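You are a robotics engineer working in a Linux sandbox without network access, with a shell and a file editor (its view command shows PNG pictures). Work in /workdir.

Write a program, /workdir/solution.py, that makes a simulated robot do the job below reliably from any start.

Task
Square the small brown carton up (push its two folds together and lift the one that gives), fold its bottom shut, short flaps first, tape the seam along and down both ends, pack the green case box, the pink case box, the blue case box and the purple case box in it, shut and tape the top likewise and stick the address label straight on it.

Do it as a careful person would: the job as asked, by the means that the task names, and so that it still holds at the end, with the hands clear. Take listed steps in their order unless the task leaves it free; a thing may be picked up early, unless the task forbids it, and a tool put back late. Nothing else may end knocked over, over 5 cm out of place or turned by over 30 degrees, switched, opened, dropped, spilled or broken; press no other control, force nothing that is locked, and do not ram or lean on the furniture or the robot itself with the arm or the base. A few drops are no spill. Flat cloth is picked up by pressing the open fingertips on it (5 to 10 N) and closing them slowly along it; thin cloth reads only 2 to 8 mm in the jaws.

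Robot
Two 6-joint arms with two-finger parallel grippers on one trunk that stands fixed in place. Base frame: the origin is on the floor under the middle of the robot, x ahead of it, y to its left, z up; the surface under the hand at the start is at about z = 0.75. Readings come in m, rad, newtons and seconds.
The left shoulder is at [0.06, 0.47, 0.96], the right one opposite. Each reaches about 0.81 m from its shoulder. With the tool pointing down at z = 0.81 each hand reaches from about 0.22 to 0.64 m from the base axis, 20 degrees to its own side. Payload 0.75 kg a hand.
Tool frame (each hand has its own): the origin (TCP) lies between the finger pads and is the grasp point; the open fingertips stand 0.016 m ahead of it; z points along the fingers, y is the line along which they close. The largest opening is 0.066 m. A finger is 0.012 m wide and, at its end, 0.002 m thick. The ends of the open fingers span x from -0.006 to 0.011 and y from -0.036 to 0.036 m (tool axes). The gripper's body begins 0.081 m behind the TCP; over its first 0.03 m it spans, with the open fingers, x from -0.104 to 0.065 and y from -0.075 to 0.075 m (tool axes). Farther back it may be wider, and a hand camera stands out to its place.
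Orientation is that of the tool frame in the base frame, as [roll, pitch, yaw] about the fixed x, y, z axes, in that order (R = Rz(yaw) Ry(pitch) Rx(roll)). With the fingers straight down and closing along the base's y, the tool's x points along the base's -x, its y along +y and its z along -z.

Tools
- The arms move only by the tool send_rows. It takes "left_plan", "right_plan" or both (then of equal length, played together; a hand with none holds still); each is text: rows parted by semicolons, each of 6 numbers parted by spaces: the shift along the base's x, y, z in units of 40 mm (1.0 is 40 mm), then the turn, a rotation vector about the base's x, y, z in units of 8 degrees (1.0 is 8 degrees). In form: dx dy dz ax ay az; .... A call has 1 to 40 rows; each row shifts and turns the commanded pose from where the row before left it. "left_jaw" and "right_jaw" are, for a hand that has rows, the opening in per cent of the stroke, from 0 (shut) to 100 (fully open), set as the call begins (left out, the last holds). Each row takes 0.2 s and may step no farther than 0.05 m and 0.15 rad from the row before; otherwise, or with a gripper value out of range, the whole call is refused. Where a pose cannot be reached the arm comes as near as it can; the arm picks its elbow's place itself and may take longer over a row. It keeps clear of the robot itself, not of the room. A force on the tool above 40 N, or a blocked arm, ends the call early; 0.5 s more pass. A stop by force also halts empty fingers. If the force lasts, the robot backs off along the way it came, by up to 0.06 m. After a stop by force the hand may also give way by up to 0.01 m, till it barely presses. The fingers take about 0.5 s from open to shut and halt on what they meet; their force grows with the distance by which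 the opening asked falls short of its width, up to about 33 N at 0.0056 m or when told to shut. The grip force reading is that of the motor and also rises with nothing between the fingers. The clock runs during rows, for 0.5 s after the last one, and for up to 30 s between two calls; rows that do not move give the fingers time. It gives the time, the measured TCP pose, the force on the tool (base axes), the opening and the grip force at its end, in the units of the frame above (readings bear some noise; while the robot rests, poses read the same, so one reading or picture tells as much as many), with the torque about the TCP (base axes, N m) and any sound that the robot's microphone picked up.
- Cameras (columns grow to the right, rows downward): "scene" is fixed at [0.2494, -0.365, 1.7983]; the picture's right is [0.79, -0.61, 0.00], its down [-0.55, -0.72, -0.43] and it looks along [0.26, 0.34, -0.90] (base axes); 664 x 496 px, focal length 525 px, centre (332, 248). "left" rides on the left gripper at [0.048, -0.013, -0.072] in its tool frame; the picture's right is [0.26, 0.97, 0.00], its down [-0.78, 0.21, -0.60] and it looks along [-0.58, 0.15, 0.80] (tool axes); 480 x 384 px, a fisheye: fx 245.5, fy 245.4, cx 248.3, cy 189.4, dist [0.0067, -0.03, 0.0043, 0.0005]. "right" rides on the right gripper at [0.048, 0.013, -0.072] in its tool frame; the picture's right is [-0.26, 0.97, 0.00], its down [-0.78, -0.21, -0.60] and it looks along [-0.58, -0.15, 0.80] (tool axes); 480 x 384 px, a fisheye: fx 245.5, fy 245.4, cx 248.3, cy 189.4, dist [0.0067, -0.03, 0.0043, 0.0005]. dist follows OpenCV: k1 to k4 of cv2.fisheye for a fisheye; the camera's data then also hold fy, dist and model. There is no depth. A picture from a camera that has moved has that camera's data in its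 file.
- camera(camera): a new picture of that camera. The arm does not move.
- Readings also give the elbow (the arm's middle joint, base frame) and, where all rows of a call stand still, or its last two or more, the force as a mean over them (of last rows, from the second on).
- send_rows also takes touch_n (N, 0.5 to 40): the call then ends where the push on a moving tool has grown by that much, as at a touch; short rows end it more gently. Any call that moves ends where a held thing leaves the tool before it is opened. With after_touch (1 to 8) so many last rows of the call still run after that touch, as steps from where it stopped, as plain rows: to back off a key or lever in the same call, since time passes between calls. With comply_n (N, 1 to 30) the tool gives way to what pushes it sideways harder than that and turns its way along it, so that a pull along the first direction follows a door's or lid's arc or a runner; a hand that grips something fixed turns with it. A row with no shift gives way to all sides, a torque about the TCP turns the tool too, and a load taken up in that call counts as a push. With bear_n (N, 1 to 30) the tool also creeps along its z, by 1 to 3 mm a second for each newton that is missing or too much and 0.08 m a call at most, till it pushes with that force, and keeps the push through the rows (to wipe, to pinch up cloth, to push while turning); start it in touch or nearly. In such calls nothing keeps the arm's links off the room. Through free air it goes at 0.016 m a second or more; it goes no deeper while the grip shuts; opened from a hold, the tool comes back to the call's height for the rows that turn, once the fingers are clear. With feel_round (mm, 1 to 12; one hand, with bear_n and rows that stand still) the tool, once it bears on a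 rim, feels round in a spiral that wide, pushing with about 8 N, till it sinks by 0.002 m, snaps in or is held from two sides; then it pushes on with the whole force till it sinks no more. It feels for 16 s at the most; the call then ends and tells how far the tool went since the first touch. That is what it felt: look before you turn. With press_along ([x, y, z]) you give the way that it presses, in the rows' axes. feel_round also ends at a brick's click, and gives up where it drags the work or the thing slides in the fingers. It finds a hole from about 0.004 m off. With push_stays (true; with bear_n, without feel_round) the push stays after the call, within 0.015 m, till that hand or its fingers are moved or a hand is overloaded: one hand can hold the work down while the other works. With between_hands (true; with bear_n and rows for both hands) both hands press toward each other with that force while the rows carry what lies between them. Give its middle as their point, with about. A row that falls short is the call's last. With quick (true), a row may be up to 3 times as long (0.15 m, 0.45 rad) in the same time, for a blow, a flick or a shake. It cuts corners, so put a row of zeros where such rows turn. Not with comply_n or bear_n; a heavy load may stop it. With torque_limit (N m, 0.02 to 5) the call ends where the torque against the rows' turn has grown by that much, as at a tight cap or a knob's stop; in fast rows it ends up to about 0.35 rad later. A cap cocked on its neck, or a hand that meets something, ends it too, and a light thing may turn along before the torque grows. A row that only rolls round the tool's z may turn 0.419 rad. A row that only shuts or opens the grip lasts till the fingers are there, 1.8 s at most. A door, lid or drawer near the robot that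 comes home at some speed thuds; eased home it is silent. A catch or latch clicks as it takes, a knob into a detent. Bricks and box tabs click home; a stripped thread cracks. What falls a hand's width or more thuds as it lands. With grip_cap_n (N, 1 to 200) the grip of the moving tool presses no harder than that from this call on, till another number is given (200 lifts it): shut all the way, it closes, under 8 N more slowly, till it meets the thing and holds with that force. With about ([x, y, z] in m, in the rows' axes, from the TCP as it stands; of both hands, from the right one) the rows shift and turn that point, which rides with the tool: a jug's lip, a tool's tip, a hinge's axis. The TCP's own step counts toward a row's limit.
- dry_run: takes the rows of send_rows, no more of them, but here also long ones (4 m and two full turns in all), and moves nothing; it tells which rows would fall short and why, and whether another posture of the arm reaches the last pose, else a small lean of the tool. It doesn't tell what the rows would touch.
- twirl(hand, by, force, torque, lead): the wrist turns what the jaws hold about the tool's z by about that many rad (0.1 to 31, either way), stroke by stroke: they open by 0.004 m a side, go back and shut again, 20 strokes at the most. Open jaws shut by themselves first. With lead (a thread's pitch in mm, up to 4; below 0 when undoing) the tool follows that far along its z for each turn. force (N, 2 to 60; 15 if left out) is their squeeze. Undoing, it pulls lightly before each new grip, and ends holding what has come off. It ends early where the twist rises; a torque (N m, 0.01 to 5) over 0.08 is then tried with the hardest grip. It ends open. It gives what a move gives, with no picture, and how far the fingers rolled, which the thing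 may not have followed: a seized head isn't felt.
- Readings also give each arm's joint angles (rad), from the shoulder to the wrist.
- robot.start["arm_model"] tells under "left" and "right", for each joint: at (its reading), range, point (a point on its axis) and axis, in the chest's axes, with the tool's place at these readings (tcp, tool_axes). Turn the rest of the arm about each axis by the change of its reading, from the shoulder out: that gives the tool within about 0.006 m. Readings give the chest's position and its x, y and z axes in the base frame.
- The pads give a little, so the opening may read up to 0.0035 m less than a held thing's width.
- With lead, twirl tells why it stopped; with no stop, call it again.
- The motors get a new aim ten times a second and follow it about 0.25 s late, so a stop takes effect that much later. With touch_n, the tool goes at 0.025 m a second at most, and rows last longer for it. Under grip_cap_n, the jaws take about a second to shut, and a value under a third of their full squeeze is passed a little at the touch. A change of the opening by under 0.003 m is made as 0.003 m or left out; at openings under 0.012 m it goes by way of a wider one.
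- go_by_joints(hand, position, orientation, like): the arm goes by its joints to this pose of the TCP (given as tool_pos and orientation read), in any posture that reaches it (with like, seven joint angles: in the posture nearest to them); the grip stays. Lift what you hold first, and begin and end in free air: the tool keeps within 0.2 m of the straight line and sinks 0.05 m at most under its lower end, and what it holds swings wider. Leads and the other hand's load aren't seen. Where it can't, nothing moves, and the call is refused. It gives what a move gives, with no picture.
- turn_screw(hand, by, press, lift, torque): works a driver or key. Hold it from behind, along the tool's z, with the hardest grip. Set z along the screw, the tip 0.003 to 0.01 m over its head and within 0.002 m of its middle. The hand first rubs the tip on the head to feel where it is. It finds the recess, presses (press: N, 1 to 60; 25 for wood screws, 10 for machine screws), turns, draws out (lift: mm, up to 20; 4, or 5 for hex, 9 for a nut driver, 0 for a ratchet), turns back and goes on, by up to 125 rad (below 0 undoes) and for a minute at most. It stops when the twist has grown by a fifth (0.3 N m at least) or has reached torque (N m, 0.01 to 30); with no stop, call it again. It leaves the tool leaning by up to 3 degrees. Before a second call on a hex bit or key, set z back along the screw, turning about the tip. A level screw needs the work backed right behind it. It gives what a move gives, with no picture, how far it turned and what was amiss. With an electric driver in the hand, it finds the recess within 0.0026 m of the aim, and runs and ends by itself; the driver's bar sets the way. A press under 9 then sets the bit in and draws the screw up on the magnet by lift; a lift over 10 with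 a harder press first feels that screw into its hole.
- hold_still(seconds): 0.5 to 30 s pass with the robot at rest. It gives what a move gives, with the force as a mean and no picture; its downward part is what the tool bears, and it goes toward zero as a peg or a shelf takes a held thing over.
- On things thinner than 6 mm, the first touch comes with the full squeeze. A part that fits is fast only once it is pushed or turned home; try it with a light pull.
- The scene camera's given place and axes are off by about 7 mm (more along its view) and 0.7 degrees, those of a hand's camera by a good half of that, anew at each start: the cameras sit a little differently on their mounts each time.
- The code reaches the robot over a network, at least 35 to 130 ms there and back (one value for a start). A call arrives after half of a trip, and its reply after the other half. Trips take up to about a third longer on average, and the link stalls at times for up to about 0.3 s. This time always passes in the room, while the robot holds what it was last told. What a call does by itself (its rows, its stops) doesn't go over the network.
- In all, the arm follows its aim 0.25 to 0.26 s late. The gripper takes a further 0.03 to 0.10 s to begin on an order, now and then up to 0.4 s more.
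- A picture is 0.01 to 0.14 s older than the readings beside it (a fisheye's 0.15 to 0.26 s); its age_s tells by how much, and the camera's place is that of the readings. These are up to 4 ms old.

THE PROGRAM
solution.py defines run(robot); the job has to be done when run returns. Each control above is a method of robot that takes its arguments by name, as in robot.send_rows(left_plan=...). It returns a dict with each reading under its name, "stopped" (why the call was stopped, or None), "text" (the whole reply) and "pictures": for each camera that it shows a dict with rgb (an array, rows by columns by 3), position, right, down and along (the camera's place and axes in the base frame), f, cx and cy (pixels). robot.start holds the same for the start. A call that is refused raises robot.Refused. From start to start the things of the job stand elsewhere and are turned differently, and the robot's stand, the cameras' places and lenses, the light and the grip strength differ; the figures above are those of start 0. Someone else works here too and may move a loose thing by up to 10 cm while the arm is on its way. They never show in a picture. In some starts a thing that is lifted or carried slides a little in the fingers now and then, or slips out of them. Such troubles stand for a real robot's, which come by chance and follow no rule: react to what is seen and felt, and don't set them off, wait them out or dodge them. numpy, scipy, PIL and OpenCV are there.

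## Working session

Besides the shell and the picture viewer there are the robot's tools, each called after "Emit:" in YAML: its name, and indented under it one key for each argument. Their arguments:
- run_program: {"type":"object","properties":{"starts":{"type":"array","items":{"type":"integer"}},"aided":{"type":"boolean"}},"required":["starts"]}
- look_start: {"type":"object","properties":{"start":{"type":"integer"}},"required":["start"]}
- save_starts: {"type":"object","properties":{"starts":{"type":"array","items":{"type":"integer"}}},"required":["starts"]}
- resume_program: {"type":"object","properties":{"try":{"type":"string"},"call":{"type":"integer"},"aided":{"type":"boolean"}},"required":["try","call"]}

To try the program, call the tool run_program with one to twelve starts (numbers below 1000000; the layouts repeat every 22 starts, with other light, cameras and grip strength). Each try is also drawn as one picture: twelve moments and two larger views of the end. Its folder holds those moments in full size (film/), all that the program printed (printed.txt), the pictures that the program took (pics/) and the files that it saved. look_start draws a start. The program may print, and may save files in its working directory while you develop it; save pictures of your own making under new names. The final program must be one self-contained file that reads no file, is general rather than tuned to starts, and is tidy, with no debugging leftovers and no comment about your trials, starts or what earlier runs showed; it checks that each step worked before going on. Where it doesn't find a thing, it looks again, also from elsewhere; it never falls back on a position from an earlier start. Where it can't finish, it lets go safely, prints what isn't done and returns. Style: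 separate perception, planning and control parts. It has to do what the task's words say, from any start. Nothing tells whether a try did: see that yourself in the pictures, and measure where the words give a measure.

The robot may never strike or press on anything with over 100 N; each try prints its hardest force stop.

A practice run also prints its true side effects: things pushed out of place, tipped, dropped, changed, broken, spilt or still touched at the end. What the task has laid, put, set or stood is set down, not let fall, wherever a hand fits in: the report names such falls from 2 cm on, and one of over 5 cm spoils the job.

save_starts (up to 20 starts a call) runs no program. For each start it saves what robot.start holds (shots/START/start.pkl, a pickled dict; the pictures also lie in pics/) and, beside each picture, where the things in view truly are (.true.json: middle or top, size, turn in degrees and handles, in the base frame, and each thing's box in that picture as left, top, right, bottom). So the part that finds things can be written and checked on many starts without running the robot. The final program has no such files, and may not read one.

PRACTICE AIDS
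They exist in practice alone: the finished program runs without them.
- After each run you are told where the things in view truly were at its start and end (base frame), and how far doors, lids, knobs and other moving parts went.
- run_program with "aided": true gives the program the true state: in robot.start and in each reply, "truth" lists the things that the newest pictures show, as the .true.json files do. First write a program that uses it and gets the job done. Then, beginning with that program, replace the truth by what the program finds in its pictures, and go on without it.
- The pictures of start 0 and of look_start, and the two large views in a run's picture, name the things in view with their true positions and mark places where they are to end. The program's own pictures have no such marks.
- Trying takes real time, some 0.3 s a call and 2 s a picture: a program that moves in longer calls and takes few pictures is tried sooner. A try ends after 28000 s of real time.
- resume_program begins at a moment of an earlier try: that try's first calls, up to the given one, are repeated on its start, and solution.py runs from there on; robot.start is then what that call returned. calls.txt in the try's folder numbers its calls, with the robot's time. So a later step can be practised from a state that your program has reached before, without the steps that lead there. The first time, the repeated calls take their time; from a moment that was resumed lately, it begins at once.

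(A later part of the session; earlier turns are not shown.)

```bash
cd /workdir && cat final/c_things.py
```

```text
# ---- The things of the job; the numbers of each begin with x, y, height and yaw ----------

CARD = 0.0035
HALF_LENGTH, HALF_WIDTH = 0.120, 0.085
LONG_RIM, SHORT_RIM = 0.0505, 0.047
FLAP = 0.085
TOP, END = LONG_RIM + CARD, HALF_LENGTH + CARD
LEFT, NEAR, RIGHT, FAR = range(4)
CARTON_NUMBERS = {'place': [0, 1], 'lift': 2, 'yaw': 3, 'roll': 4, 'shear': 5, 'upper': [6, 7, 8, 9],
                  'short': [6, 8], 'long': [7, 9], 'lower': [10, 11, 12, 13]}
FLAT_CARTON = [0, 0, 0, 0, -90, -88] + [0] * 8
FOLDS = ((0, 0, 0), (40, 0, 0), (78, 0, 0), (87, 20, 0), (87, 45, 0), (87, 54, 25), (88, 54, 54), (90, 90, 90))
BOX = np.array([0.100, 0.054, 0.038])
COLOURS = ('green', 'pink', 'blue', 'purple')
LABEL = np.array([0.114, 0.076])
LABEL_ON_FEEDER = np.array([-0.026, 0.0, 0.0752])


class Carton:
    """The carton, from x, y, lift, yaw, roll, shear and the angles of its four upper and four lower flaps.

    At roll 0 it stands on an end, its long way along the yawed y axis. At roll -90 it lies on a long wall with
    the 'upper' flaps toward the robot. Shear is 0 when it is square and -88 when it is flat. A flap is at 0 in
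    line with its wall and at 90 when shut. The lowest point is `lift` above the table."""

    def __init__(self, numbers):
        self.numbers = np.array(numbers, float)
        x, y, lift, self.yaw, self.roll, self.shear = self.numbers[:6]
        self.upper, self.lower = self.numbers[6:10], self.numbers[10:]
        self.along, self.near, self.up = (rz(self.yaw) @ ry(self.roll) @ np.column_stack([Y, -X, Z])).T
        side, end = self.along, self.near * cos(self.shear) - self.along * sin(self.shear)
        end_out = self.along * cos(self.shear) + self.near * sin(self.shear)
        walls = np.array([side * HALF_LENGTH, end * HALF_WIDTH, -side * HALF_LENGTH, -end * HALF_WIDTH])
        out, halves = np.array([end_out, self.near, -end_out, -self.near]), np.roll(walls, -1, 0)
        rims = np.array([[SHORT_RIM], [LONG_RIM]] * 2) * self.up
        panels = [np.stack([walls - halves - rims + out * CARD / 2, 2 * halves, 2 * rims], 1)]
        halves = halves * (1 - 0.003 / np.linalg.norm(halves, axis=1, keepdims=True))
        for way, angles in ((1, self.upper), (-1, self.lower)):
            c, s = np.cos(np.radians(angles))[:, None], np.sin(np.radians(angles))[:, None]
            corner = walls - halves + way * rims + (out * c + way * self.up * s) * CARD / 2
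            panels.append(np.stack([corner, 2 * halves, FLAP * (way * self.up * c - out * s)], 1))
        shape = Shape(np.concatenate(panels), ['card'] * 12, [CARD] * 12)
        heights = shape.panels[:, :, 2]
        lowest = (heights[:, 0] + np.minimum(heights[:, 1:], 0).sum(1) - np.abs(shape.normals[:, 2]) * CARD / 2).min()
        self.middle = np.array([x, y, TABLE + lift - lowest])
        self.shape = shape.placed(self.middle, np.eye(3))
        self.hinges, self.out = self.middle + walls + rims, out

    def at(self, along, near, up):
        return self.middle + self.along * along + self.near * near + self.up * up

    def on_flap(self, flap, angle, radius, gap=0.0):
        """The point over the middle of an upper flap's outer face, were it at that angle, and the face's normal."""
        normal = self.out[flap] * cos(angle) + self.up * sin(angle)
        return self.hinges[flap] + radius * (self.up * cos(angle) - self.out[flap] * sin(angle)) + (CARD + gap) * normal, normal

    def but(self, **changes):
        """The same carton with some of its numbers changed."""
        numbers = self.numbers.copy()
        for name, value in changes.items():
            numbers[CARTON_NUMBERS[name]] = value
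        return Carton(numbers)

    def turned_over(self):
        return self.but(roll=0, shear=-self.shear, upper=self.lower[[0, 3, 2, 1]], lower=self.upper[[0, 3, 2, 1]])

    def after_mishap(self):
        """The states in which a step that went wrong may have left it."""
        states = []
        if self.numbers[6:].max() < 20:
            states += [self.but(roll=-90, shear=shear) for shear in (-88, -70, -50, -25, 0)] + [self.but(roll=0, shear=0)]
        if self.upper.min() > 85 and self.lower.max() < 45:
            states += [self.but(roll=roll) for roll in (0, -90, 90)] + [self.turned_over()]
        if not self.roll:
            states += [self.but(upper=(short, near, short, far)) for short, near, far in FOLDS]
        return states


def carton_doubt(**doubts):
    doubt = np.zeros(14)
    for name, value in doubts.items():
        doubt[CARTON_NUMBERS[name]] = value
    return doubt


def carton_shape(numbers):
    return Carton(numbers).shape


def rigid_pose(numbers):
    """The pose of a rigid thing, from x, y, z, yaw, pitch and roll."""
    return np.array(numbers[:3]), rz(numbers[3]) @ ry(numbers[4]) @ rx(numbers[5])


def rigid_numbers(pose):
    return np.r_[pose[0], Rotation.from_matrix(pose[1]).as_euler('ZYX', degrees=True)]


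def rigid(shape):
    return lambda numbers: shape.placed(*rigid_pose(numbers))


def box_size(width):
    """A box's frame has x along its length; its seventh number is its width, which tells what side it lies on."""
    return np.array([BOX[0], width, BOX[1] + BOX[2] - width])


def box_shape(colour, numbers):
    return Shape.block((0, 0, 0), box_size(numbers[6]), colour).placed(*rigid_pose(numbers))


def resting_box(x, y, yaw, width, pitch=0):
    """The numbers of a box on the table; at pitch 90 it stands on end."""
    return np.array([x, y, TABLE + box_size(width)[0 if pitch else 2] / 2, yaw, pitch, 0, width])


# The tape gun's frame has its origin in the roller; the handle lies along -x, and the tape runs under -y.
GUN_ROLL = np.array([-0.105, 0.0595, 0.0])
GUN_HANDLE = np.array([-0.230, 0.034, 0.0])
GUN_HEIGHT = TABLE + 0.029
GUN = Shape.joined([Shape.drum(GUN_ROLL, 0.054, 0.048, 'tape', 18), Shape.drum(GUN_ROLL, 0.038, 0.050, 'red'),
                    Shape.block(GUN_HANDLE, (0.127, 0.019, 0.029), 'red'), Shape.drum((0, 0, 0), 0.0115, 0.052, 'dark', 8)])
FEEDER = Shape.joined([Shape.block((0.0045, 0, 0.0368), (0.107, 0.118, 0.0736), 'slate'),
                       Shape([(LABEL_ON_FEEDER - [*LABEL / 2, 0], LABEL[0] * X, LABEL[1] * Y)], ['white'], [0])])
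BUILD = {'carton': carton_shape, 'gun': rigid(GUN), 'feeder': rigid(FEEDER),
         **{colour: functools.partial(box_shape, colour) for colour in COLOURS}}


def fit_held(view, shape, pose, pivot, doubt, backdrop=None):
    """The pose of a held thing as a hand's camera shows it, or None. It may have shifted and turned about the
    pivot as far as `doubt` tells (both in its own frame); most of all it may have swung about its y.
    A backdrop is a shape whose place is known, against which the view is set right."""
    def moved(numbers):
        axes = turn(np.radians(numbers[3:]))
        return pose[0] + pose[1] @ (pivot + numbers[:3] - axes @ pivot), pose[1] @ axes

    models = {'held': (lambda numbers: shape.placed(*moved(numbers)), np.zeros(6), np.arange(6))}
    if backdrop is not None:
        models['backdrop'] = (lambda _: backdrop, [], np.arange(0))
    covariance = np.diag(np.r_[PICTURE_DOUBT[view.camera] * (0.33 if backdrop is None else 1.5), doubt] ** 2)
    reaches = (26, 18, 12, 8, 5, 4) if backdrop is None else (12, 8, 5, 3, 3)
    fits = [Fit(view, models, np.zeros(12), covariance, reaches, np.r_[np.zeros(9), Y * swing * doubt[4]]) for swing in (0, -1, 1)]
    best = max(fits, key=lambda fit: fit.match('held') * fit.agreed['held'])
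    return moved(best.numbers('held')) if best.agreed['held'] >= 12 and best.match('held') > 0.2 else None


def tape_on(view, carton, face):
    """How much tape the view shows on the carton's top or on an end wall (LEFT, RIGHT): the share of the seam that
    it covers, or how far it reaches down. None if the place is hidden. Tape is what differs from the card beside it."""
    if face == 'top':
        line = np.array([carton.at(along, 0, TOP) for along in np.arange(-0.11, 0.111, 0.004)])
        normal = carton.up
    else:
        normal, depths = carton.out[face], np.arange(0.010, 0.085, 0.002)
        line = carton.hinges[face] + normal * CARD + carton.up * (TOP - SHORT_RIM - depths[:, None])
    across = np.array([-0.042, 0.042, -0.016, -0.008, 0.008, 0.016])[:, None] * carton.near
    pixels = view.project(line[:, None] + across)
    hue, light = view.read(view.hue, pixels), view.read(view.light, pixels)
    usable = (view.shows(pixels) & (view.read(view.like('dark'), pixels) < 0.5)).all(1)
    usable &= (view.read(view.like('card'), pixels[:, :2]) > 0.3).all(1)
    if unit(view.pose()[0] - line.mean(0)) @ normal < 0.25 or usable.mean() < 0.7:
        return None
    differs = ((np.linalg.norm(hue[:, 2:] - hue[:, :2].mean(1, keepdims=True), axis=2) > 0.17)
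               | (light[:, 2:] > 1.25 * light[:, :2].max(1, keepdims=True)))
    taped = differs.mean(1)[usable] >= 0.5
    if face == 'top':
        return taped.mean()
    return np.r_[0, depths[usable]][np.r_[0, np.cumsum(np.where(taped, 1, -2))].argmax()]


# ---- What is known -----------------------------------------------------------------------

# A wall stands to the right, no nearer than this, and at least so far beyond the tape gun.
NEAREST_WALL, WALL_BEYOND_GUN = -0.61, 0.18
JOINT_DOUBT = np.radians([1.2, 0.7, 0.9, 3.0, 2.0, 3.0])
JOINT_DRIFT = math.radians(0.05)
MOUNT_DOUBT = np.r_[np.radians([0.45] * 3), [0.004] * 3]
SCENE_DOUBT = np.r_[np.radians([0.7] * 3), [0.009] * 3]
PICTURE_DOUBT = {'left': np.r_[np.radians([0.3] * 3), [0.0015] * 3], 'scene': np.r_[np.radians([0.03] * 3), [0.0005] * 3]}
PICTURE_DOUBT['right'] = PICTURE_DOUBT['left']


class World:
    """One estimate, as a Kalman filter, of the joints' offsets, the cameras' mounts and the things' numbers."""

    def __init__(self):
        self.mean, self.covariance = np.zeros(0), np.zeros((0, 0))
        self.slots, self.things, self.whites, self.rim, self.fallen, self.wall = {}, {}, {}, None, set(), NEAREST_WALL
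        self._add('scene', np.zeros(6), SCENE_DOUBT)
        for hand in HANDS:
            self._add(hand, np.zeros(12), np.r_[JOINT_DOUBT, MOUNT_DOUBT])

    def _add(self, name, values, doubt):
        self.slots[name] = len(self.mean) + np.arange(len(values))
        self.mean = np.r_[self.mean, values]
        self.covariance = block_diag(self.covariance, np.diag(np.square(doubt)))

    def forget(self, name):
        if self.things.pop(name, None):
            kept = np.delete(np.arange(len(self.mean)), self.slots.pop(name))
            self.mean, self.covariance = self.mean[kept], self.covariance[np.ix_(kept, kept)]
            self.slots = {other: np.searchsorted(kept, slot) for other, slot in self.slots.items()}

    def expect(self, name, numbers, doubt):
        """Sets a thing's numbers anew, each with how far it may be off (0: not at all)."""
        self.forget(name)
        free = np.flatnonzero(doubt)
        self.things[name] = (np.array(numbers, float), free)
        self._add(name, np.array(numbers, float)[free], np.array(doubt, float)[free])

    def __contains__(self, name):
        return name in self.things

    def __getitem__(self, name):
        numbers, free = self.things[name]
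        numbers = numbers.copy()
        numbers[free] = self.mean[self.slots[name]]
        return numbers

    def doubt(self, name):
        numbers, free = self.things[name]
        doubt = np.zeros(len(numbers))
        doubt[free] = np.sqrt(np.diag(self.covariance)[self.slots[name]])
        return doubt

    def shape(self, name):
        return BUILD[name](self[name])

    def offsets(self, hand):
        """What has to be added to an arm's joint readings."""
        return self.mean[self.slots[hand][:6]]

    def unsure(self, hand):
        """The greatest doubt, in degrees, that is left about an arm's offsets."""
        return math.degrees(math.sqrt(np.diag(self.covariance)[self.slots[hand][:6]].max()))

    def view(self, camera, picture, joints=None):
        """The picture at the camera's estimated pose. Its `lever` tells how that pose hangs on the estimate."""
        u, _, vt = np.linalg.svd(np.column_stack([picture['right'], picture['down'], picture['along']]))
        place, axes, own = np.array(picture['position'], float), u @ vt, self.mean[self.slots[camera]]
        if camera == 'scene':
            place, axes, lever = place + own[3:], turn(own[:3]) @ axes, np.eye(6)
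        else:
            read_at, read_axes = fk(camera, joints)
            (at, tool), points, joint_axes = chain(camera, joints + own[:6])
            place = at + tool @ (read_axes.T @ (place - read_at) + own[9:])
            axes = tool @ turn(own[6:9]) @ read_axes.T @ axes
            lever = np.hstack([np.vstack([joint_axes.T, np.cross(joint_axes, place - points).T]), block_diag(tool, tool)])
        view = View(picture, (place, axes), self.whites.get(camera))
        view.camera, view.lever = camera, lever
        self.whites[camera] = view.white
        if camera == 'scene':
            self.rim = table_rim(view) if self.rim is None else self.rim
            view.discount(self.rim)
        return view

    def _fit(self, view, names, reaches=None, start=None):
        """A fit of those things to the view; also how its unknowns hang on the estimate, and their covariance."""
        link = np.zeros((6, len(self.mean)))
        link[:, self.slots[view.camera]] = view.lever
        slots = np.concatenate([self.slots[name] for name in names])
        link = np.vstack([link, np.eye(len(self.mean))[slots]])
        covariance = link @ self.covariance @ link.T
        covariance[:6, :6] += np.diag(PICTURE_DOUBT[view.camera] ** 2)
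        if reaches is None:
            unsure = view.focal[0] * math.sqrt(np.trace(covariance[:3, :3])) > 6 or max(self.doubt(n)[4:].max() for n in names) > 3.5
            reaches = ((24, 16) if unsure else ()) + (12, 8, 5, 3, 3)
        mean = np.r_[np.zeros(6), self.mean[slots]]
        models = {name: (BUILD[name], self[name], self.things[name][1]) for name in names}
        state = np.concatenate([view.fix] + [(start or {}).get(n, self[n])[self.things[n][1]] for n in names])
        return Fit(view, models, mean, covariance, reaches, state), link, covariance

    def _take(self, fit, link, before):
        gain = self.covariance @ link.T @ np.linalg.inv(before)
        self.mean = self.mean + gain @ (fit.state - fit.mean)
        self.covariance = self.covariance - gain @ (before - fit.covariance) @ gain.T

    def _slid(self, view, name):
        """The thing's numbers, with its place and yaw searched for as widely as they are in doubt."""
        numbers, doubt, shape = self[name], self.doubt(name), self.shape(name)
        middle = np.r_[numbers[:2], shape.panels[:, 0, 2].mean()]
        if doubt[:2].max() > min(0.007, 0.025 * norm(middle - view.pose()[0])):
            numbers[[0, 1, 3]] += slide_to_fit(view, shape, middle, 2.5 * doubt[:2].max(), min(90, 2.5 * doubt[3]))
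        return numbers

    def learn(self, view):
        """Takes in a view. Gives for each thing True (seen), False (not where it should be) or None (hidden)."""
        verdict, names = {}, list(self.things)
        if view.camera in HANDS:
            self.covariance[self.slots[view.camera][:6], self.slots[view.camera][:6]] += JOINT_DRIFT ** 2
        start = {name: self._slid(view, name) for name in names}
        while names:
            fit, link, before = self._fit(view, names, start=start)
            doubtful = [name for name in names if fit.match(name) < 0.5 and fit.shown[name]]
            if not doubtful:
                verdict.update({name: fit.agreed[name] >= 14 or None for name in names})
                self._take(fit, link, before)
                view.fix = fit.state[:6].copy()
                break
            if max(fit.agreed[name] * (name not in doubtful) for name in names) < 40:
                doubtful = [min(doubtful, key=fit.match)]
            verdict.update({name: False if fit.shown[name] >= 20 else None for name in doubtful})
            names = [name for name in names if name not in doubtful]
        return verdict

    def best_guess(self, view, name, guesses, doubt):
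        """Fits each guess at a thing's numbers to the view; gives the best numbers, or None if none will do."""
        trial, best, numbers = copy.deepcopy(self), 0.0, None
        for guess in guesses:
            trial.expect(name, guess, doubt)
            fit = trial._fit(view, [name], (10, 6, 4, 3), {name: trial._slid(view, name)})[0]
            score = fit.match(name) ** 3 * fit.agreed[name]
            if score > best and fit.match(name) > 0.65 and fit.agreed[name] >= 20:
                best, numbers = score, fit.numbers(name)
        return numbers

    def find(self, view, name):
        """Looks all over a view for a thing that lies on the table. Tells whether it was found."""
        if name == 'carton':
            last = Carton(self[name] if name in self else FLAT_CARTON)
            doubt = np.maximum(carton_doubt(place=0.04, yaw=14), self.doubt(name) if name in self else 0)
            guesses = [last.but(place=at[:2], yaw=last.yaw + swing).numbers for swing in (0, -50, 50)
                       for at in patches(view, 'card', last.middle[2], 0.20, 1)]
        elif name == 'gun':
            doubt = [0.007, 0.007, 0, 10, 0, 0]
            guesses = [[*(at - rz(yaw) @ GUN_ROLL)[:2], GUN_HEIGHT, yaw, 0, 0] for yaw in range(0, 360, 20)
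                       for at in patches(view, 'tape', TABLE + 0.05, 0.08, 1, 'red')]
        elif name == 'feeder':
            doubt = [0.018, 0.018, 0, 10, 0, 0]
            guesses = [[*at[:2], TABLE, yaw, 0, 0] for at in patches(view, 'slate', TABLE + 0.07, 0.10, 5, 'white')
                       for yaw in (-20, 20)]
        else:
            doubt = [0.016, 0.016, 0, 40, 0, 0]
            guesses = [resting_box(*at[:2], 0, BOX[1]) for at in patches(view, name, TABLE + 0.035, 0.06, 3, 'white')]
            if name in self.fallen:
                doubt[2] = 0.003
                guesses += [resting_box(*at[:2], 0, *side) for side in ((BOX[1], 0), (BOX[2], 0), (BOX[1], 90))
                            for at in patches(view, name, resting_box(0, 0, 0, *side)[2], 0.06, 2)]
        numbers = self.best_guess(view, name, guesses, doubt)
        if numbers is not None:
            self.expect(name, numbers, doubt)
        return numbers is not None
```

```bash
cd /workdir && cat final/d_planning.py final/e_control.py
```

```text
# ======================================================================================
# Planning: hand poses, and ways that keep clear of the room
# ======================================================================================

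TIP = 0.016
WIDE = 0.066
REACH = 0.588
FURNITURE = Shape.joined([Shape.block((-0.13, 0, 0.73), (0.60, 1.6, 0.20)), Shape.block((-0.35, 0, 1.3), (0.2, 0.2, 1.0)),
                          Shape.block((0.90, -0.2, 0.88), (0.24, 1.0, 0.27))])
GUN_BALLS = np.array([[*GUN_ROLL + rz(a) @ X * 0.03, 0.033] for a in range(0, 360, 60)]
                     + [[x, 0.034, 0, 0.018] for x in np.arange(-0.28, -0.16, 0.025)]
                     + [[x, y, z, 0.014] for x, y in ((0, 0), (-0.012, 0.02), (-0.04, 0.015)) for z in (-0.015, 0.015)])


class NoRoom(Trouble):
    """No way was found for a move."""


def box_balls(width):
    return np.array([[x, *side * (box_size(width)[1:] - BOX[2]) * 0.7, 0.022] for x in (-0.033, 0, 0.033) for side in (-1, 1)])


def hand_balls(hand, opening):
    """The hand as balls (x, y, z, radius) in the tool's frame."""
    balls = [(x, y, -0.085, 0.016) for x in (-0.01, 0.01) for y in np.linspace(-0.06, 0.06, 7)]
    balls += [(0, 0, z, 0.036) for z in (-0.125, -0.16, -0.20)]
    balls += [(0.047, -0.013 * SIDE[hand], -0.083, 0.019), (-0.05, 0, -0.118, 0.02)]
    balls += [(-0.085, y, -0.122, 0.026) for y in (-0.008, 0.008)]
    for back in (0.002, 0.011, 0.022, 0.035, 0.050, 0.068):
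        radius = 0.001 + 0.19 * back
        balls += [(x * (0.006 + 0.285 * back - radius), y * (opening / 2 + radius), TIP - back, radius)
                  for x in (-1, 1) for y in (-1, 1)]
    return np.array(balls)


def hand_gap(hand, pose, shape, opening, behind=0.01):
    """How near the hand, from so far behind its grasp point on, comes to a shape."""
    balls = hand_balls(hand, opening)
    balls = placed_balls(balls[balls[:, 2] < -behind], pose)
    return (shape.distance(balls[:, :3]) - balls[:, 3]).min()


def placed_balls(balls, pose):
    return np.column_stack([pose[0] + balls[:, :3] @ pose[1].T, balls[:, 3]])


def arm_balls(hand, q, balls):
    """The hand's balls at these joint angles, and seven more along the forearm and the upper arm."""
    pose, points, _ = chain(hand, q)
    base, elbow, wrist = points[1:4]
    links = [[*elbow + (wrist - elbow) * share, 0.032] for share in (0.82, 0.62, 0.42, 0.2)]
    links += [[*base + (elbow - base) * share, 0.05] for share in (1.0, 0.7, 0.4)]
    return np.vstack([placed_balls(balls, pose), links])


def gaps(balls, others):
    """How far each ball is from the nearest of the others."""
    return (cdist(balls[:, :3], others[:, :3]) - others[:, 3]).min(1) - balls[:, 3]


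class Room:
    """What an arm, with these balls for its hand and load, has to keep clear of. `wall` is the least y that is free.
    `top` is the direction in the tool's frame of the load's upper side, which may not be turned down."""

    def __init__(self, hand, balls, shapes, wall, other_arm=None, top=None):
        self.hand, self.balls, self.wall, self.other_arm, self.top = hand, balls, wall, other_arm, top
        self.shape = Shape.joined([FURNITURE, *shapes])

    def clearance(self, q):
        if self.top is not None and fk(self.hand, q)[1][2] @ self.top < -0.2:
            return -1.0
        balls = arm_balls(self.hand, q, self.balls)
        least = (self.shape.distance(balls[:, :3]) - balls[:, 3]).min()
        outer = balls[:len(self.balls)][np.hypot(self.balls[:, 0], self.balls[:, 1]) > 0.045]
        least = min(least, gaps(outer, balls[-7:]).min() + 0.015, (balls[:, 1:3] - balls[:, 3:] - [self.wall, TABLE]).min())
        if self.other_arm is not None:
            least = min(least, gaps(balls, self.other_arm).min() - 0.008)
        return least


def clear_options(hand, make, options, shapes, opening, least=0.004, behind=0.01):
    """Those options at whose poses the hand keeps clear of the shapes, one for each pose; tight ones cost more."""
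    kept = []
    for cost, *arguments in options:
        gap = min(hand_gap(hand, pose[:2], shape, opening, behind) for pose, shape in zip(make(*arguments), shapes))
        if gap >= least:
            kept.append((cost + max(0, 1 - (gap - least) / 0.01), *arguments))
    return kept


def with_tip(tip, axes, across=0.0):
    """The pose that has its fingertip there; `across` picks a point off the middle, along the tool's y."""
    return np.array(tip) - axes @ [0, across, TIP], axes


def tip_of(pose):
    return pose[0] + pose[1][:, 2] * TIP


def shifted(pose, by):
    return (pose[0] + by, *pose[1:])


def compose(outer, inner):
    return outer[0] + outer[1] @ inner[0], outer[1] @ inner[1]


def inverse(pose):
    return -pose[1].T @ pose[0], pose[1].T


def pointing(way, pitch, roll=0):
    """Axes of a hand that points along a level direction, pitched down; unrolled, its jaws close level."""
    return frame(way * cos(pitch) - Z * sin(pitch), np.cross(Z, way)) @ rz(roll)


def between(a, b, share):
    return a[0] + (b[0] - a[0]) * share, turn(rotvec(b[1] @ a[1].T) * share) @ a[1]


def nearest(hand, pose, q):
    """The joint angles for a pose that lie nearest to q, or None."""
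    return min(ik(hand, pose[:2]), key=lambda found: np.abs(found - q).sum(), default=None)


def strain(hand, q):
    """From 0 up: how near joint angles come to their limits, to a straight wrist and to full reach."""
    to_limit = min((q - JOINT_MIN).min(), (JOINT_MAX - q).min())
    return (max(0, 1 - to_limit / 0.3) ** 2 + max(0, 1 - abs(q[4]) / 0.4) ** 2
            + max(0, (stretch(hand, fk(hand, q)) - 0.54) / 0.06) ** 2)


def postures(hand, poses):
    """Every run of joint angles that follows the poses without a jump."""
    dense = [poses[0][:2]]
    for a, b in zip(poses, poses[1:]):
        count = math.ceil(max(norm(b[0] - a[0]) / 0.04, norm(rotvec(b[1] @ a[1].T)) / 0.25, 1e-3))
        dense += [between(a, b, (k + 1) / count) for k in range(count)]
    for first in ik(hand, dense[0]):
        run = [first]
        for pose in dense[1:]:
            q = nearest(hand, pose, run[-1])
            if q is None or np.abs(q - run[-1]).max() > 0.9 or stretch(hand, pose) > REACH:
                break
            run.append(q)
        else:
            yield run


def choose(room, make, options, now, least=0.004, roomy=0.02, laziness=0.06):
    """Each option is a cost and the arguments from which `make` makes poses. Gives the arguments of the
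    best one that the arm can follow in the clear, the joint angles with which it begins, and its whole cost."""
    hand = room.hand
    runs = [(cost + 2 * max(strain(hand, q) for q in run) + laziness * np.abs(run[0] - now).sum(), run, arguments)
            for cost, *arguments in options for run in postures(hand, make(*arguments))]
    best, result = np.inf, None
    for cost, run, arguments in sorted(runs, key=lambda r: r[0]):
        if cost >= best:
            break
        clearance = min(room.clearance(q) for q in run)
        cost += 2 * max(0, 1 - (clearance - least) / roomy) ** 2
        if clearance >= least and cost < best:
            best, result = cost, (arguments, run[0], cost)
    if result is None:
        raise NoRoom(f'the {hand} hand has no room for the next move')
    return result


def free_way(room, start, goal, margin=0.025):
    """Joint angles to pass on the way from start to goal. Near either end less than the margin will do."""
    hand, rng = room.hand, np.random.default_rng(0)
    ends = [(fk(hand, q), min(margin, room.clearance(q))) for q in (start, goal)]

    def clear(a, b):
        count = math.ceil(max((np.abs(b - a) * [6, 6, 5, 2, 2, 1.5]).max() / 0.2, 1))
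        for q in np.linspace(a, b, count + 1)[rng.permutation(count + 1)]:
            at = fk(hand, q)[0]
            if room.clearance(q) < min([margin] + [c + 0.2 * norm(at - pose[0]) for pose, c in ends]) - 0.002:
                return False
        return True

    stops = [start, goal]
    for (pose, _), q in zip(ends, (start, goal)):
        for back, up in ((0, 0.025), (0, 0.07), (0.06, 0), (0.05, 0.14), (0.12, 0.04)):
            stops.append(nearest(hand, shifted(pose, Z * up - pose[1][:, 2] * back), q))
    stops = stops[:2] + [q for q in stops[2:] if q is not None and stretch(hand, fk(hand, q)) < REACH]
    for extra in (0, 25, 60):
        for _ in range(extra):
            q = start + (goal - start) * rng.random() + rng.normal(size=6) * [0.35, 0.35, 0.35, 0.3, 0.4, 0.3]
            q = np.clip(q - [0, 0.25, 0.1, 0, 0, 0], JOINT_MIN + 0.1, JOINT_MAX - 0.1)
            if room.clearance(q) > margin and stretch(hand, fk(hand, q)) < 0.58:
                stops.append(q)
        length = cdist(stops, stops, 'minkowski', w=[4, 4, 3, 1, 1, 0.4])
        queue, done = [(length[0, 1], 0.0, (0,))], set()
        while queue:
            _, gone, way = heapq.heappop(queue)
            if way[-1] in done or (len(way) > 1 and not clear(stops[way[-2]], stops[way[-1]])):
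                continue
            if way[-1] == 1:
                return [stops[i] for i in way[1:]]
            done.add(way[-1])
            for i in set(range(len(stops))) - done:
                further = gone + length[way[-1], i] + 0.1
                heapq.heappush(queue, (further + length[i, 1], further, way + (i,)))
    raise NoRoom(f'the {hand} arm finds no free way')


def looking(hand, target, distance, bearing, elevation, roll=0):
    """The pose from which the hand's camera sees the target clear of the fingers, from that bearing."""
    sight = unit([-0.33, 0.09 * SIDE[hand], 0.94])
    towards = pointing(-rz(bearing) @ X, elevation, roll)
    axes = towards @ frame(sight, Y).T
    return target - towards[:, 2] * distance - axes @ [0.048, -0.013 * SIDE[hand], -0.072], axes


# ======================================================================================
# Control: soft joints with sag and friction, and the cameras
# ======================================================================================

ROW_TIME = 0.2
STIFFNESS = np.array([170, 200, 350, 70, 300, 20.0])
SAG = np.array([0, 3.9, 1.5, 15, 7, 0]) * 1e-3
PLAY = np.array([2.2, 10, 6.8, 2.2, 4, 2.2]) * 1e-3
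PLAY_UNDER_LOAD = np.array([0, 1.25, 0, 0, 0, 0]) * 1e-3
MOST_TRIM = np.array([0.01] * 3 + [0.07] * 3)


class Halt(Trouble):
    """The robot ended a move early."""


class Arm:
    """One arm: its true joint angles as wanted and as read, and the pose that the robot aims at."""

    def __init__(self, hand, world):
        self.hand, self.world = hand, world
        self.reading = self.goal = self.aim = self.anchor = None
        self.push, self.side, self.trim = np.zeros(3), np.ones(6), np.zeros(6)
        self.opening = self.gap = WIDE
        self.load = None

    @property
    def joints(self):
        return self.reading + self.world.offsets(self.hand)

    @property
    def pose(self):
        return fk(self.hand, self.joints)

    @property
    def wanted(self):
        return fk(self.hand, self.goal)

    def balls(self, opening=None):
        balls = hand_balls(self.hand, self.gap if opening is None else opening)
        return balls if self.load is None else np.vstack([balls, placed_balls(self.load.balls, self.load.pose)])

    def rest_here(self):
        """After a stop the robot aims at the pose that it reads."""
        self.goal = self.anchor = self.joints
        self.aim, self.push, self.trim = fk(self.hand, self.reading), np.zeros(3), np.zeros(6)

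    def aim_for(self, q, push):
        """The pose to command so that the arm gets to q and pushes with that force there."""
        (at, axes), points, joint_axes = chain(self.hand, q)

        def torque(place, force):
            return (np.cross(joint_axes, place - points) * force).sum(1)

        elbow, wrist = points[2:4]
        weight = (torque(0.3 * points[1] + 0.7 * elbow, -7.8 * Z) * (np.arange(6) < 2)
                  + torque((elbow + wrist) / 2, -7.4 * Z) * (np.arange(6) < 3)
                  + torque(wrist + axes @ [-0.008, 0, 0.085], -7.4 * Z))
        if self.load is None:
            target = q + torque(at + axes[:, 2] * TIP, push) / STIFFNESS
        else:
            target = q + (torque(at + axes @ self.load.pose[0], push)
                          + torque(at + axes @ self.load.middle, self.load.weight * Z)) / STIFFNESS
        moved = (target - self.anchor) * self.side
        self.side = np.where(moved < -0.0015, -self.side, self.side)
        self.anchor = np.where((moved > 0) | (moved < -0.0015), target, self.anchor)
        lead = self.side * (PLAY + PLAY_UNDER_LOAD * np.abs(weight)) - SAG * weight
        at, axes = fk(self.hand, target + lead - self.world.offsets(self.hand))
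        return at + self.trim[:3], turn(self.trim[3:]) @ axes

    def leg(self, step, speed, spin):
        """For a step, given as joint angles or as (place, axes[, push]): its count of rows, and its points."""
        start, pose, pushed = self.goal, self.wanted, self.push
        straight = isinstance(step, tuple)
        end = step[:2] if straight else fk(self.hand, step)
        push = np.array(step[2], float) if straight and len(step) > 2 else np.zeros(3)
        far, angle = norm(end[0] - pose[0]), norm(rotvec(end[1] @ pose[1].T))
        if not straight:
            change = np.abs(step - start)
            far, angle = max(far, change[:3].max() * 0.4), max(angle, change.max())

        def point(share):
            q = nearest(self.hand, between(pose, end, share), self.goal) if straight else start + (step - start) * share
            if q is None or np.abs(q - self.goal).max() > 1.0:
                raise Trouble(f'the {self.hand} arm cannot follow its way')
            self.goal, self.push = q, pushed + (push - pushed) * share
            return self.aim_for(q, self.push)

        time = max(far / speed, math.degrees(angle) / spin, norm(push - pushed) / 25)
        return max(1, math.ceil(time / ROW_TIME - 1e-6)), point


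class Load:
    """A held thing: its pose in the tool's frame, its shape, the balls that wrap it, and its weight.
    `rest` are joint angles at which it can be held out of the way."""

    def __init__(self, name, pose, shape, balls, weight):
        self.name, self.pose, self.shape, self.balls, self.weight = name, pose, shape, balls, weight
        self.rest = None

    @property
    def middle(self):
        return self.pose[0] + self.pose[1] @ self.balls[:, :3].mean(0)


class Body:
    """Both arms and the cameras."""

    def __init__(self, robot, world):
        self.robot, self.world = robot, world
        self.arms = {hand: Arm(hand, world) for hand in HANDS}
        self.heard, self.adrift = '', set(HANDS)
        self._read(robot.start)
        for arm in self.arms.values():
            arm.rest_here()

    def _read(self, reply):
        for hand, arm in self.arms.items():
            arm.reading = np.delete(np.array(reply[f'{hand}_joint angles'], float), 2)
            arm.gap = reply[f'{hand}_finger_gap']
        self.heard += str(reply.get('heard') or '')

    def _send(self, aims, openings, options):
        """Sends each hand through its list of commanded poses. Card that merely brushes past both fingers
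        makes the robot stop as for a lost load; the move then goes on from there."""
        arms, last = [self.arms[hand] for hand in aims], [self.arms[hand].aim for hand in aims]
        rows, short = [], set()
        for k, poses in enumerate(zip(*aims.values())):
            steps = np.array([np.r_[(p - q) / 0.04, rotvec(R @ S.T) / math.radians(8)] for (p, R), (q, S) in zip(poses, last)])
            parts = math.ceil(max(np.linalg.norm(steps.reshape(-1, 3), axis=1).max() / 1.04, 1e-3))
            rows, last = rows + [(k, steps / parts)] * parts, poses
        for hand, opening in openings.items():
            self.arms[hand].opening = opening
            options = {**options, f'{hand}_jaw': min(100.0, 100 * opening / WIDE)}
        for first in range(0, len(rows), 40):
            plans = {f'{hand}_plan': '; '.join(' '.join(f'{v:.5f}' for v in steps[i]) for _, steps in rows[first:first + 40])
                     for i, hand in enumerate(aims)}
            reply = self.robot.send_rows(**plans, **options)
            self._read(reply)
            short.update(hand for hand in aims if f'{hand} hand out of reach' in reply['text'])
            if not reply['stopped']:
                continue
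            self.adrift.update(aims)
            brushed = re.search(r'row (\d+) \((left|right) hand\): the held thing left', reply['stopped'])
            if not brushed or self.arms[brushed[2]].load is not None:
                for arm in arms:
                    arm.rest_here()
                raise Halt(reply['stopped'])
            for arm in arms:
                arm.aim = fk(arm.hand, arm.reading)
            k = rows[min(first + int(brushed[1]), len(rows)) - 1][0]
            return self._send({hand: poses[k:] for hand, poses in aims.items()}, openings, options)
        for arm, pose in zip(arms, last):
            arm.aim = arm.aim_for(arm.joints, arm.push) if arm.hand in short else pose
        self.adrift |= short

    def move(self, speed=0.06, spin=30, jaws=None, rest=0, grip=None, **ways):
        """Takes the hands through their steps together. `jaws` are openings; `rest` is a time at the end."""
        ways = {hand: way if isinstance(way, list) else [way] for hand, way in ways.items()}
        arms = [self.arms[hand] for hand in HANDS if hand in ways or hand in (jaws or {})]
        before = [(arm.goal, arm.push, arm.side, arm.anchor) for arm in arms]
        aims = {arm.hand: [] for arm in arms}
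        try:
            for k in range(max(map(len, ways.values()), default=0)):
                legs = {hand: self.arms[hand].leg(way[k], speed, spin) for hand, way in ways.items() if k < len(way)}
                count = max(rows for rows, _ in legs.values())
                for arm, share in itertools.product(arms, np.arange(1, count + 1) / count):
                    aims[arm.hand].append(legs[arm.hand][1](share) if arm.hand in legs else (aims[arm.hand] or [arm.aim])[-1])
        except Trouble:
            for arm, state in zip(arms, before):
                arm.goal, arm.push, arm.side, arm.anchor = state
            raise
        for arm in arms:
            aims[arm.hand] += (aims[arm.hand] or [arm.aim])[-1:] * max(round(rest / ROW_TIME), not ways)
        self._send(aims, jaws or {}, {} if grip is None else {'grip_cap_n': grip})

    def settle(self, *hands, within=0.0015, tries=3):
        """In free air: takes out what the hands are still off their wanted poses."""
        for _ in range(tries):
            aims = {}
            for arm in (self.arms[hand] for hand in hands):
                (at, axes), (want_at, want_axes) = arm.pose, arm.wanted
                if norm(tip_of(arm.pose) - tip_of(arm.wanted)) > within or norm(rotvec(axes @ want_axes.T)) > 0.015:
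                    short = arm.goal - arm.joints
                    arm.side = np.where(np.abs(short) > 0.003, np.sign(short), arm.side)
                    arm.trim = np.clip(arm.trim + 0.8 * np.r_[want_at - at, rotvec(want_axes @ axes.T)], -MOST_TRIM, MOST_TRIM)
                    aims[arm.hand] = [arm.aim_for(arm.goal, arm.push)]
            if not aims:
                return
            self._send(aims, {}, {})

    def room(self, hand, without=(), opening=None):
        """The room as the hand finds it now, but for the named things or the other arm."""
        arm, other = self.arms[hand], self.arms[OTHER[hand]]
        shapes = [self.world.shape(name) for name in self.world.things if name not in without]
        other_arm = None if other.hand in without else arm_balls(other.hand, other.joints, other.balls())
        top = None if arm.load is None else arm.load.pose[1][:, 2]
        return Room(hand, arm.balls(opening), shapes, self.world.wall, other_arm, top)

    def _by_joints(self, hand, q):
        """Has the robot itself take the arm to q by its joints, after which its aim is known. Tells whether it did."""
        arm = self.arms[hand]
        place, axes = arm.aim_for(q, np.zeros(3))
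        try:
            reply = self.robot.go_by_joints(hand=hand, position=place.tolist(), like=np.insert(q, 2, 0).tolist(),
                                            orientation=Rotation.from_matrix(axes).as_euler('xyz').tolist())
        except self.robot.Refused:
            return False
        self._read(reply)
        if reply['stopped']:
            arm.rest_here()
            raise Halt(reply['stopped'])
        arm.goal, arm.aim, arm.push = q, (place, axes), np.zeros(3)
        self.adrift.discard(hand)
        return True

    def travel(self, hand, goal, opening=None):
        """Takes a hand through free air to those joint angles. Rows cannot lead the wrist through its straight
        position, so that part of the way is gone by the joints."""
        arm, jaws = self.arms[hand], None if opening is None else {hand: opening}
        speed, spin = (0.16, 36) if arm.load is None else (0.1, 25)
        for _ in range(3):
            room = self.room(hand, opening=max(arm.gap, opening or 0))
            way, arm.trim = [arm.goal, *free_way(room, arm.goal, goal)], np.zeros(6)
            if hand in self.adrift and room.clearance(arm.joints) > 0.03:
                self._by_joints(hand, arm.goal)
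            steps = []
            for a, b in zip(way, way[1:]):
                if a[4] * b[4] < 0:
                    before, after = (a + (b - a) * np.clip((a[4] - side * np.sign(a[4])) / (a[4] - b[4]), 0, 1) for side in (0.3, -0.3))
                    self.move(speed, spin, jaws, **{hand: steps + [before]})
                    self._by_joints(hand, after)
                    steps = []
                steps.append(b)
            self.move(speed, spin, jaws, **{hand: steps})
            off = arm.joints - goal
            if abs(goal[4]) < 0.3:
                off[[3, 5]] = off[3] + off[5]
            if np.abs(off).max() < 0.25:
                return
            arm.goal = arm.anchor = arm.joints
        raise Trouble(f'the {hand} arm did not get where it was sent')

    def approach(self, hand, make, options, opening=None, least=0.004, **room):
        """Chooses among the options and goes to the first pose of the best. Gives that option's arguments."""
        arguments, q, _ = choose(self.room(hand, opening=opening, **room), make, options, self.arms[hand].goal, least)
        self.travel(hand, q, opening)
        return arguments

    def listen(self):
        """The sounds since this was last asked."""
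        heard, self.heard = self.heard, ''
        return heard

    def wait(self, seconds):
        self._read(self.robot.hold_still(seconds=seconds))

    def view(self, camera):
        picture = self.robot.camera(camera=camera)['pictures'][camera]
        return self.world.view(camera, picture, self.arms[camera].reading if camera in HANDS else None)
```

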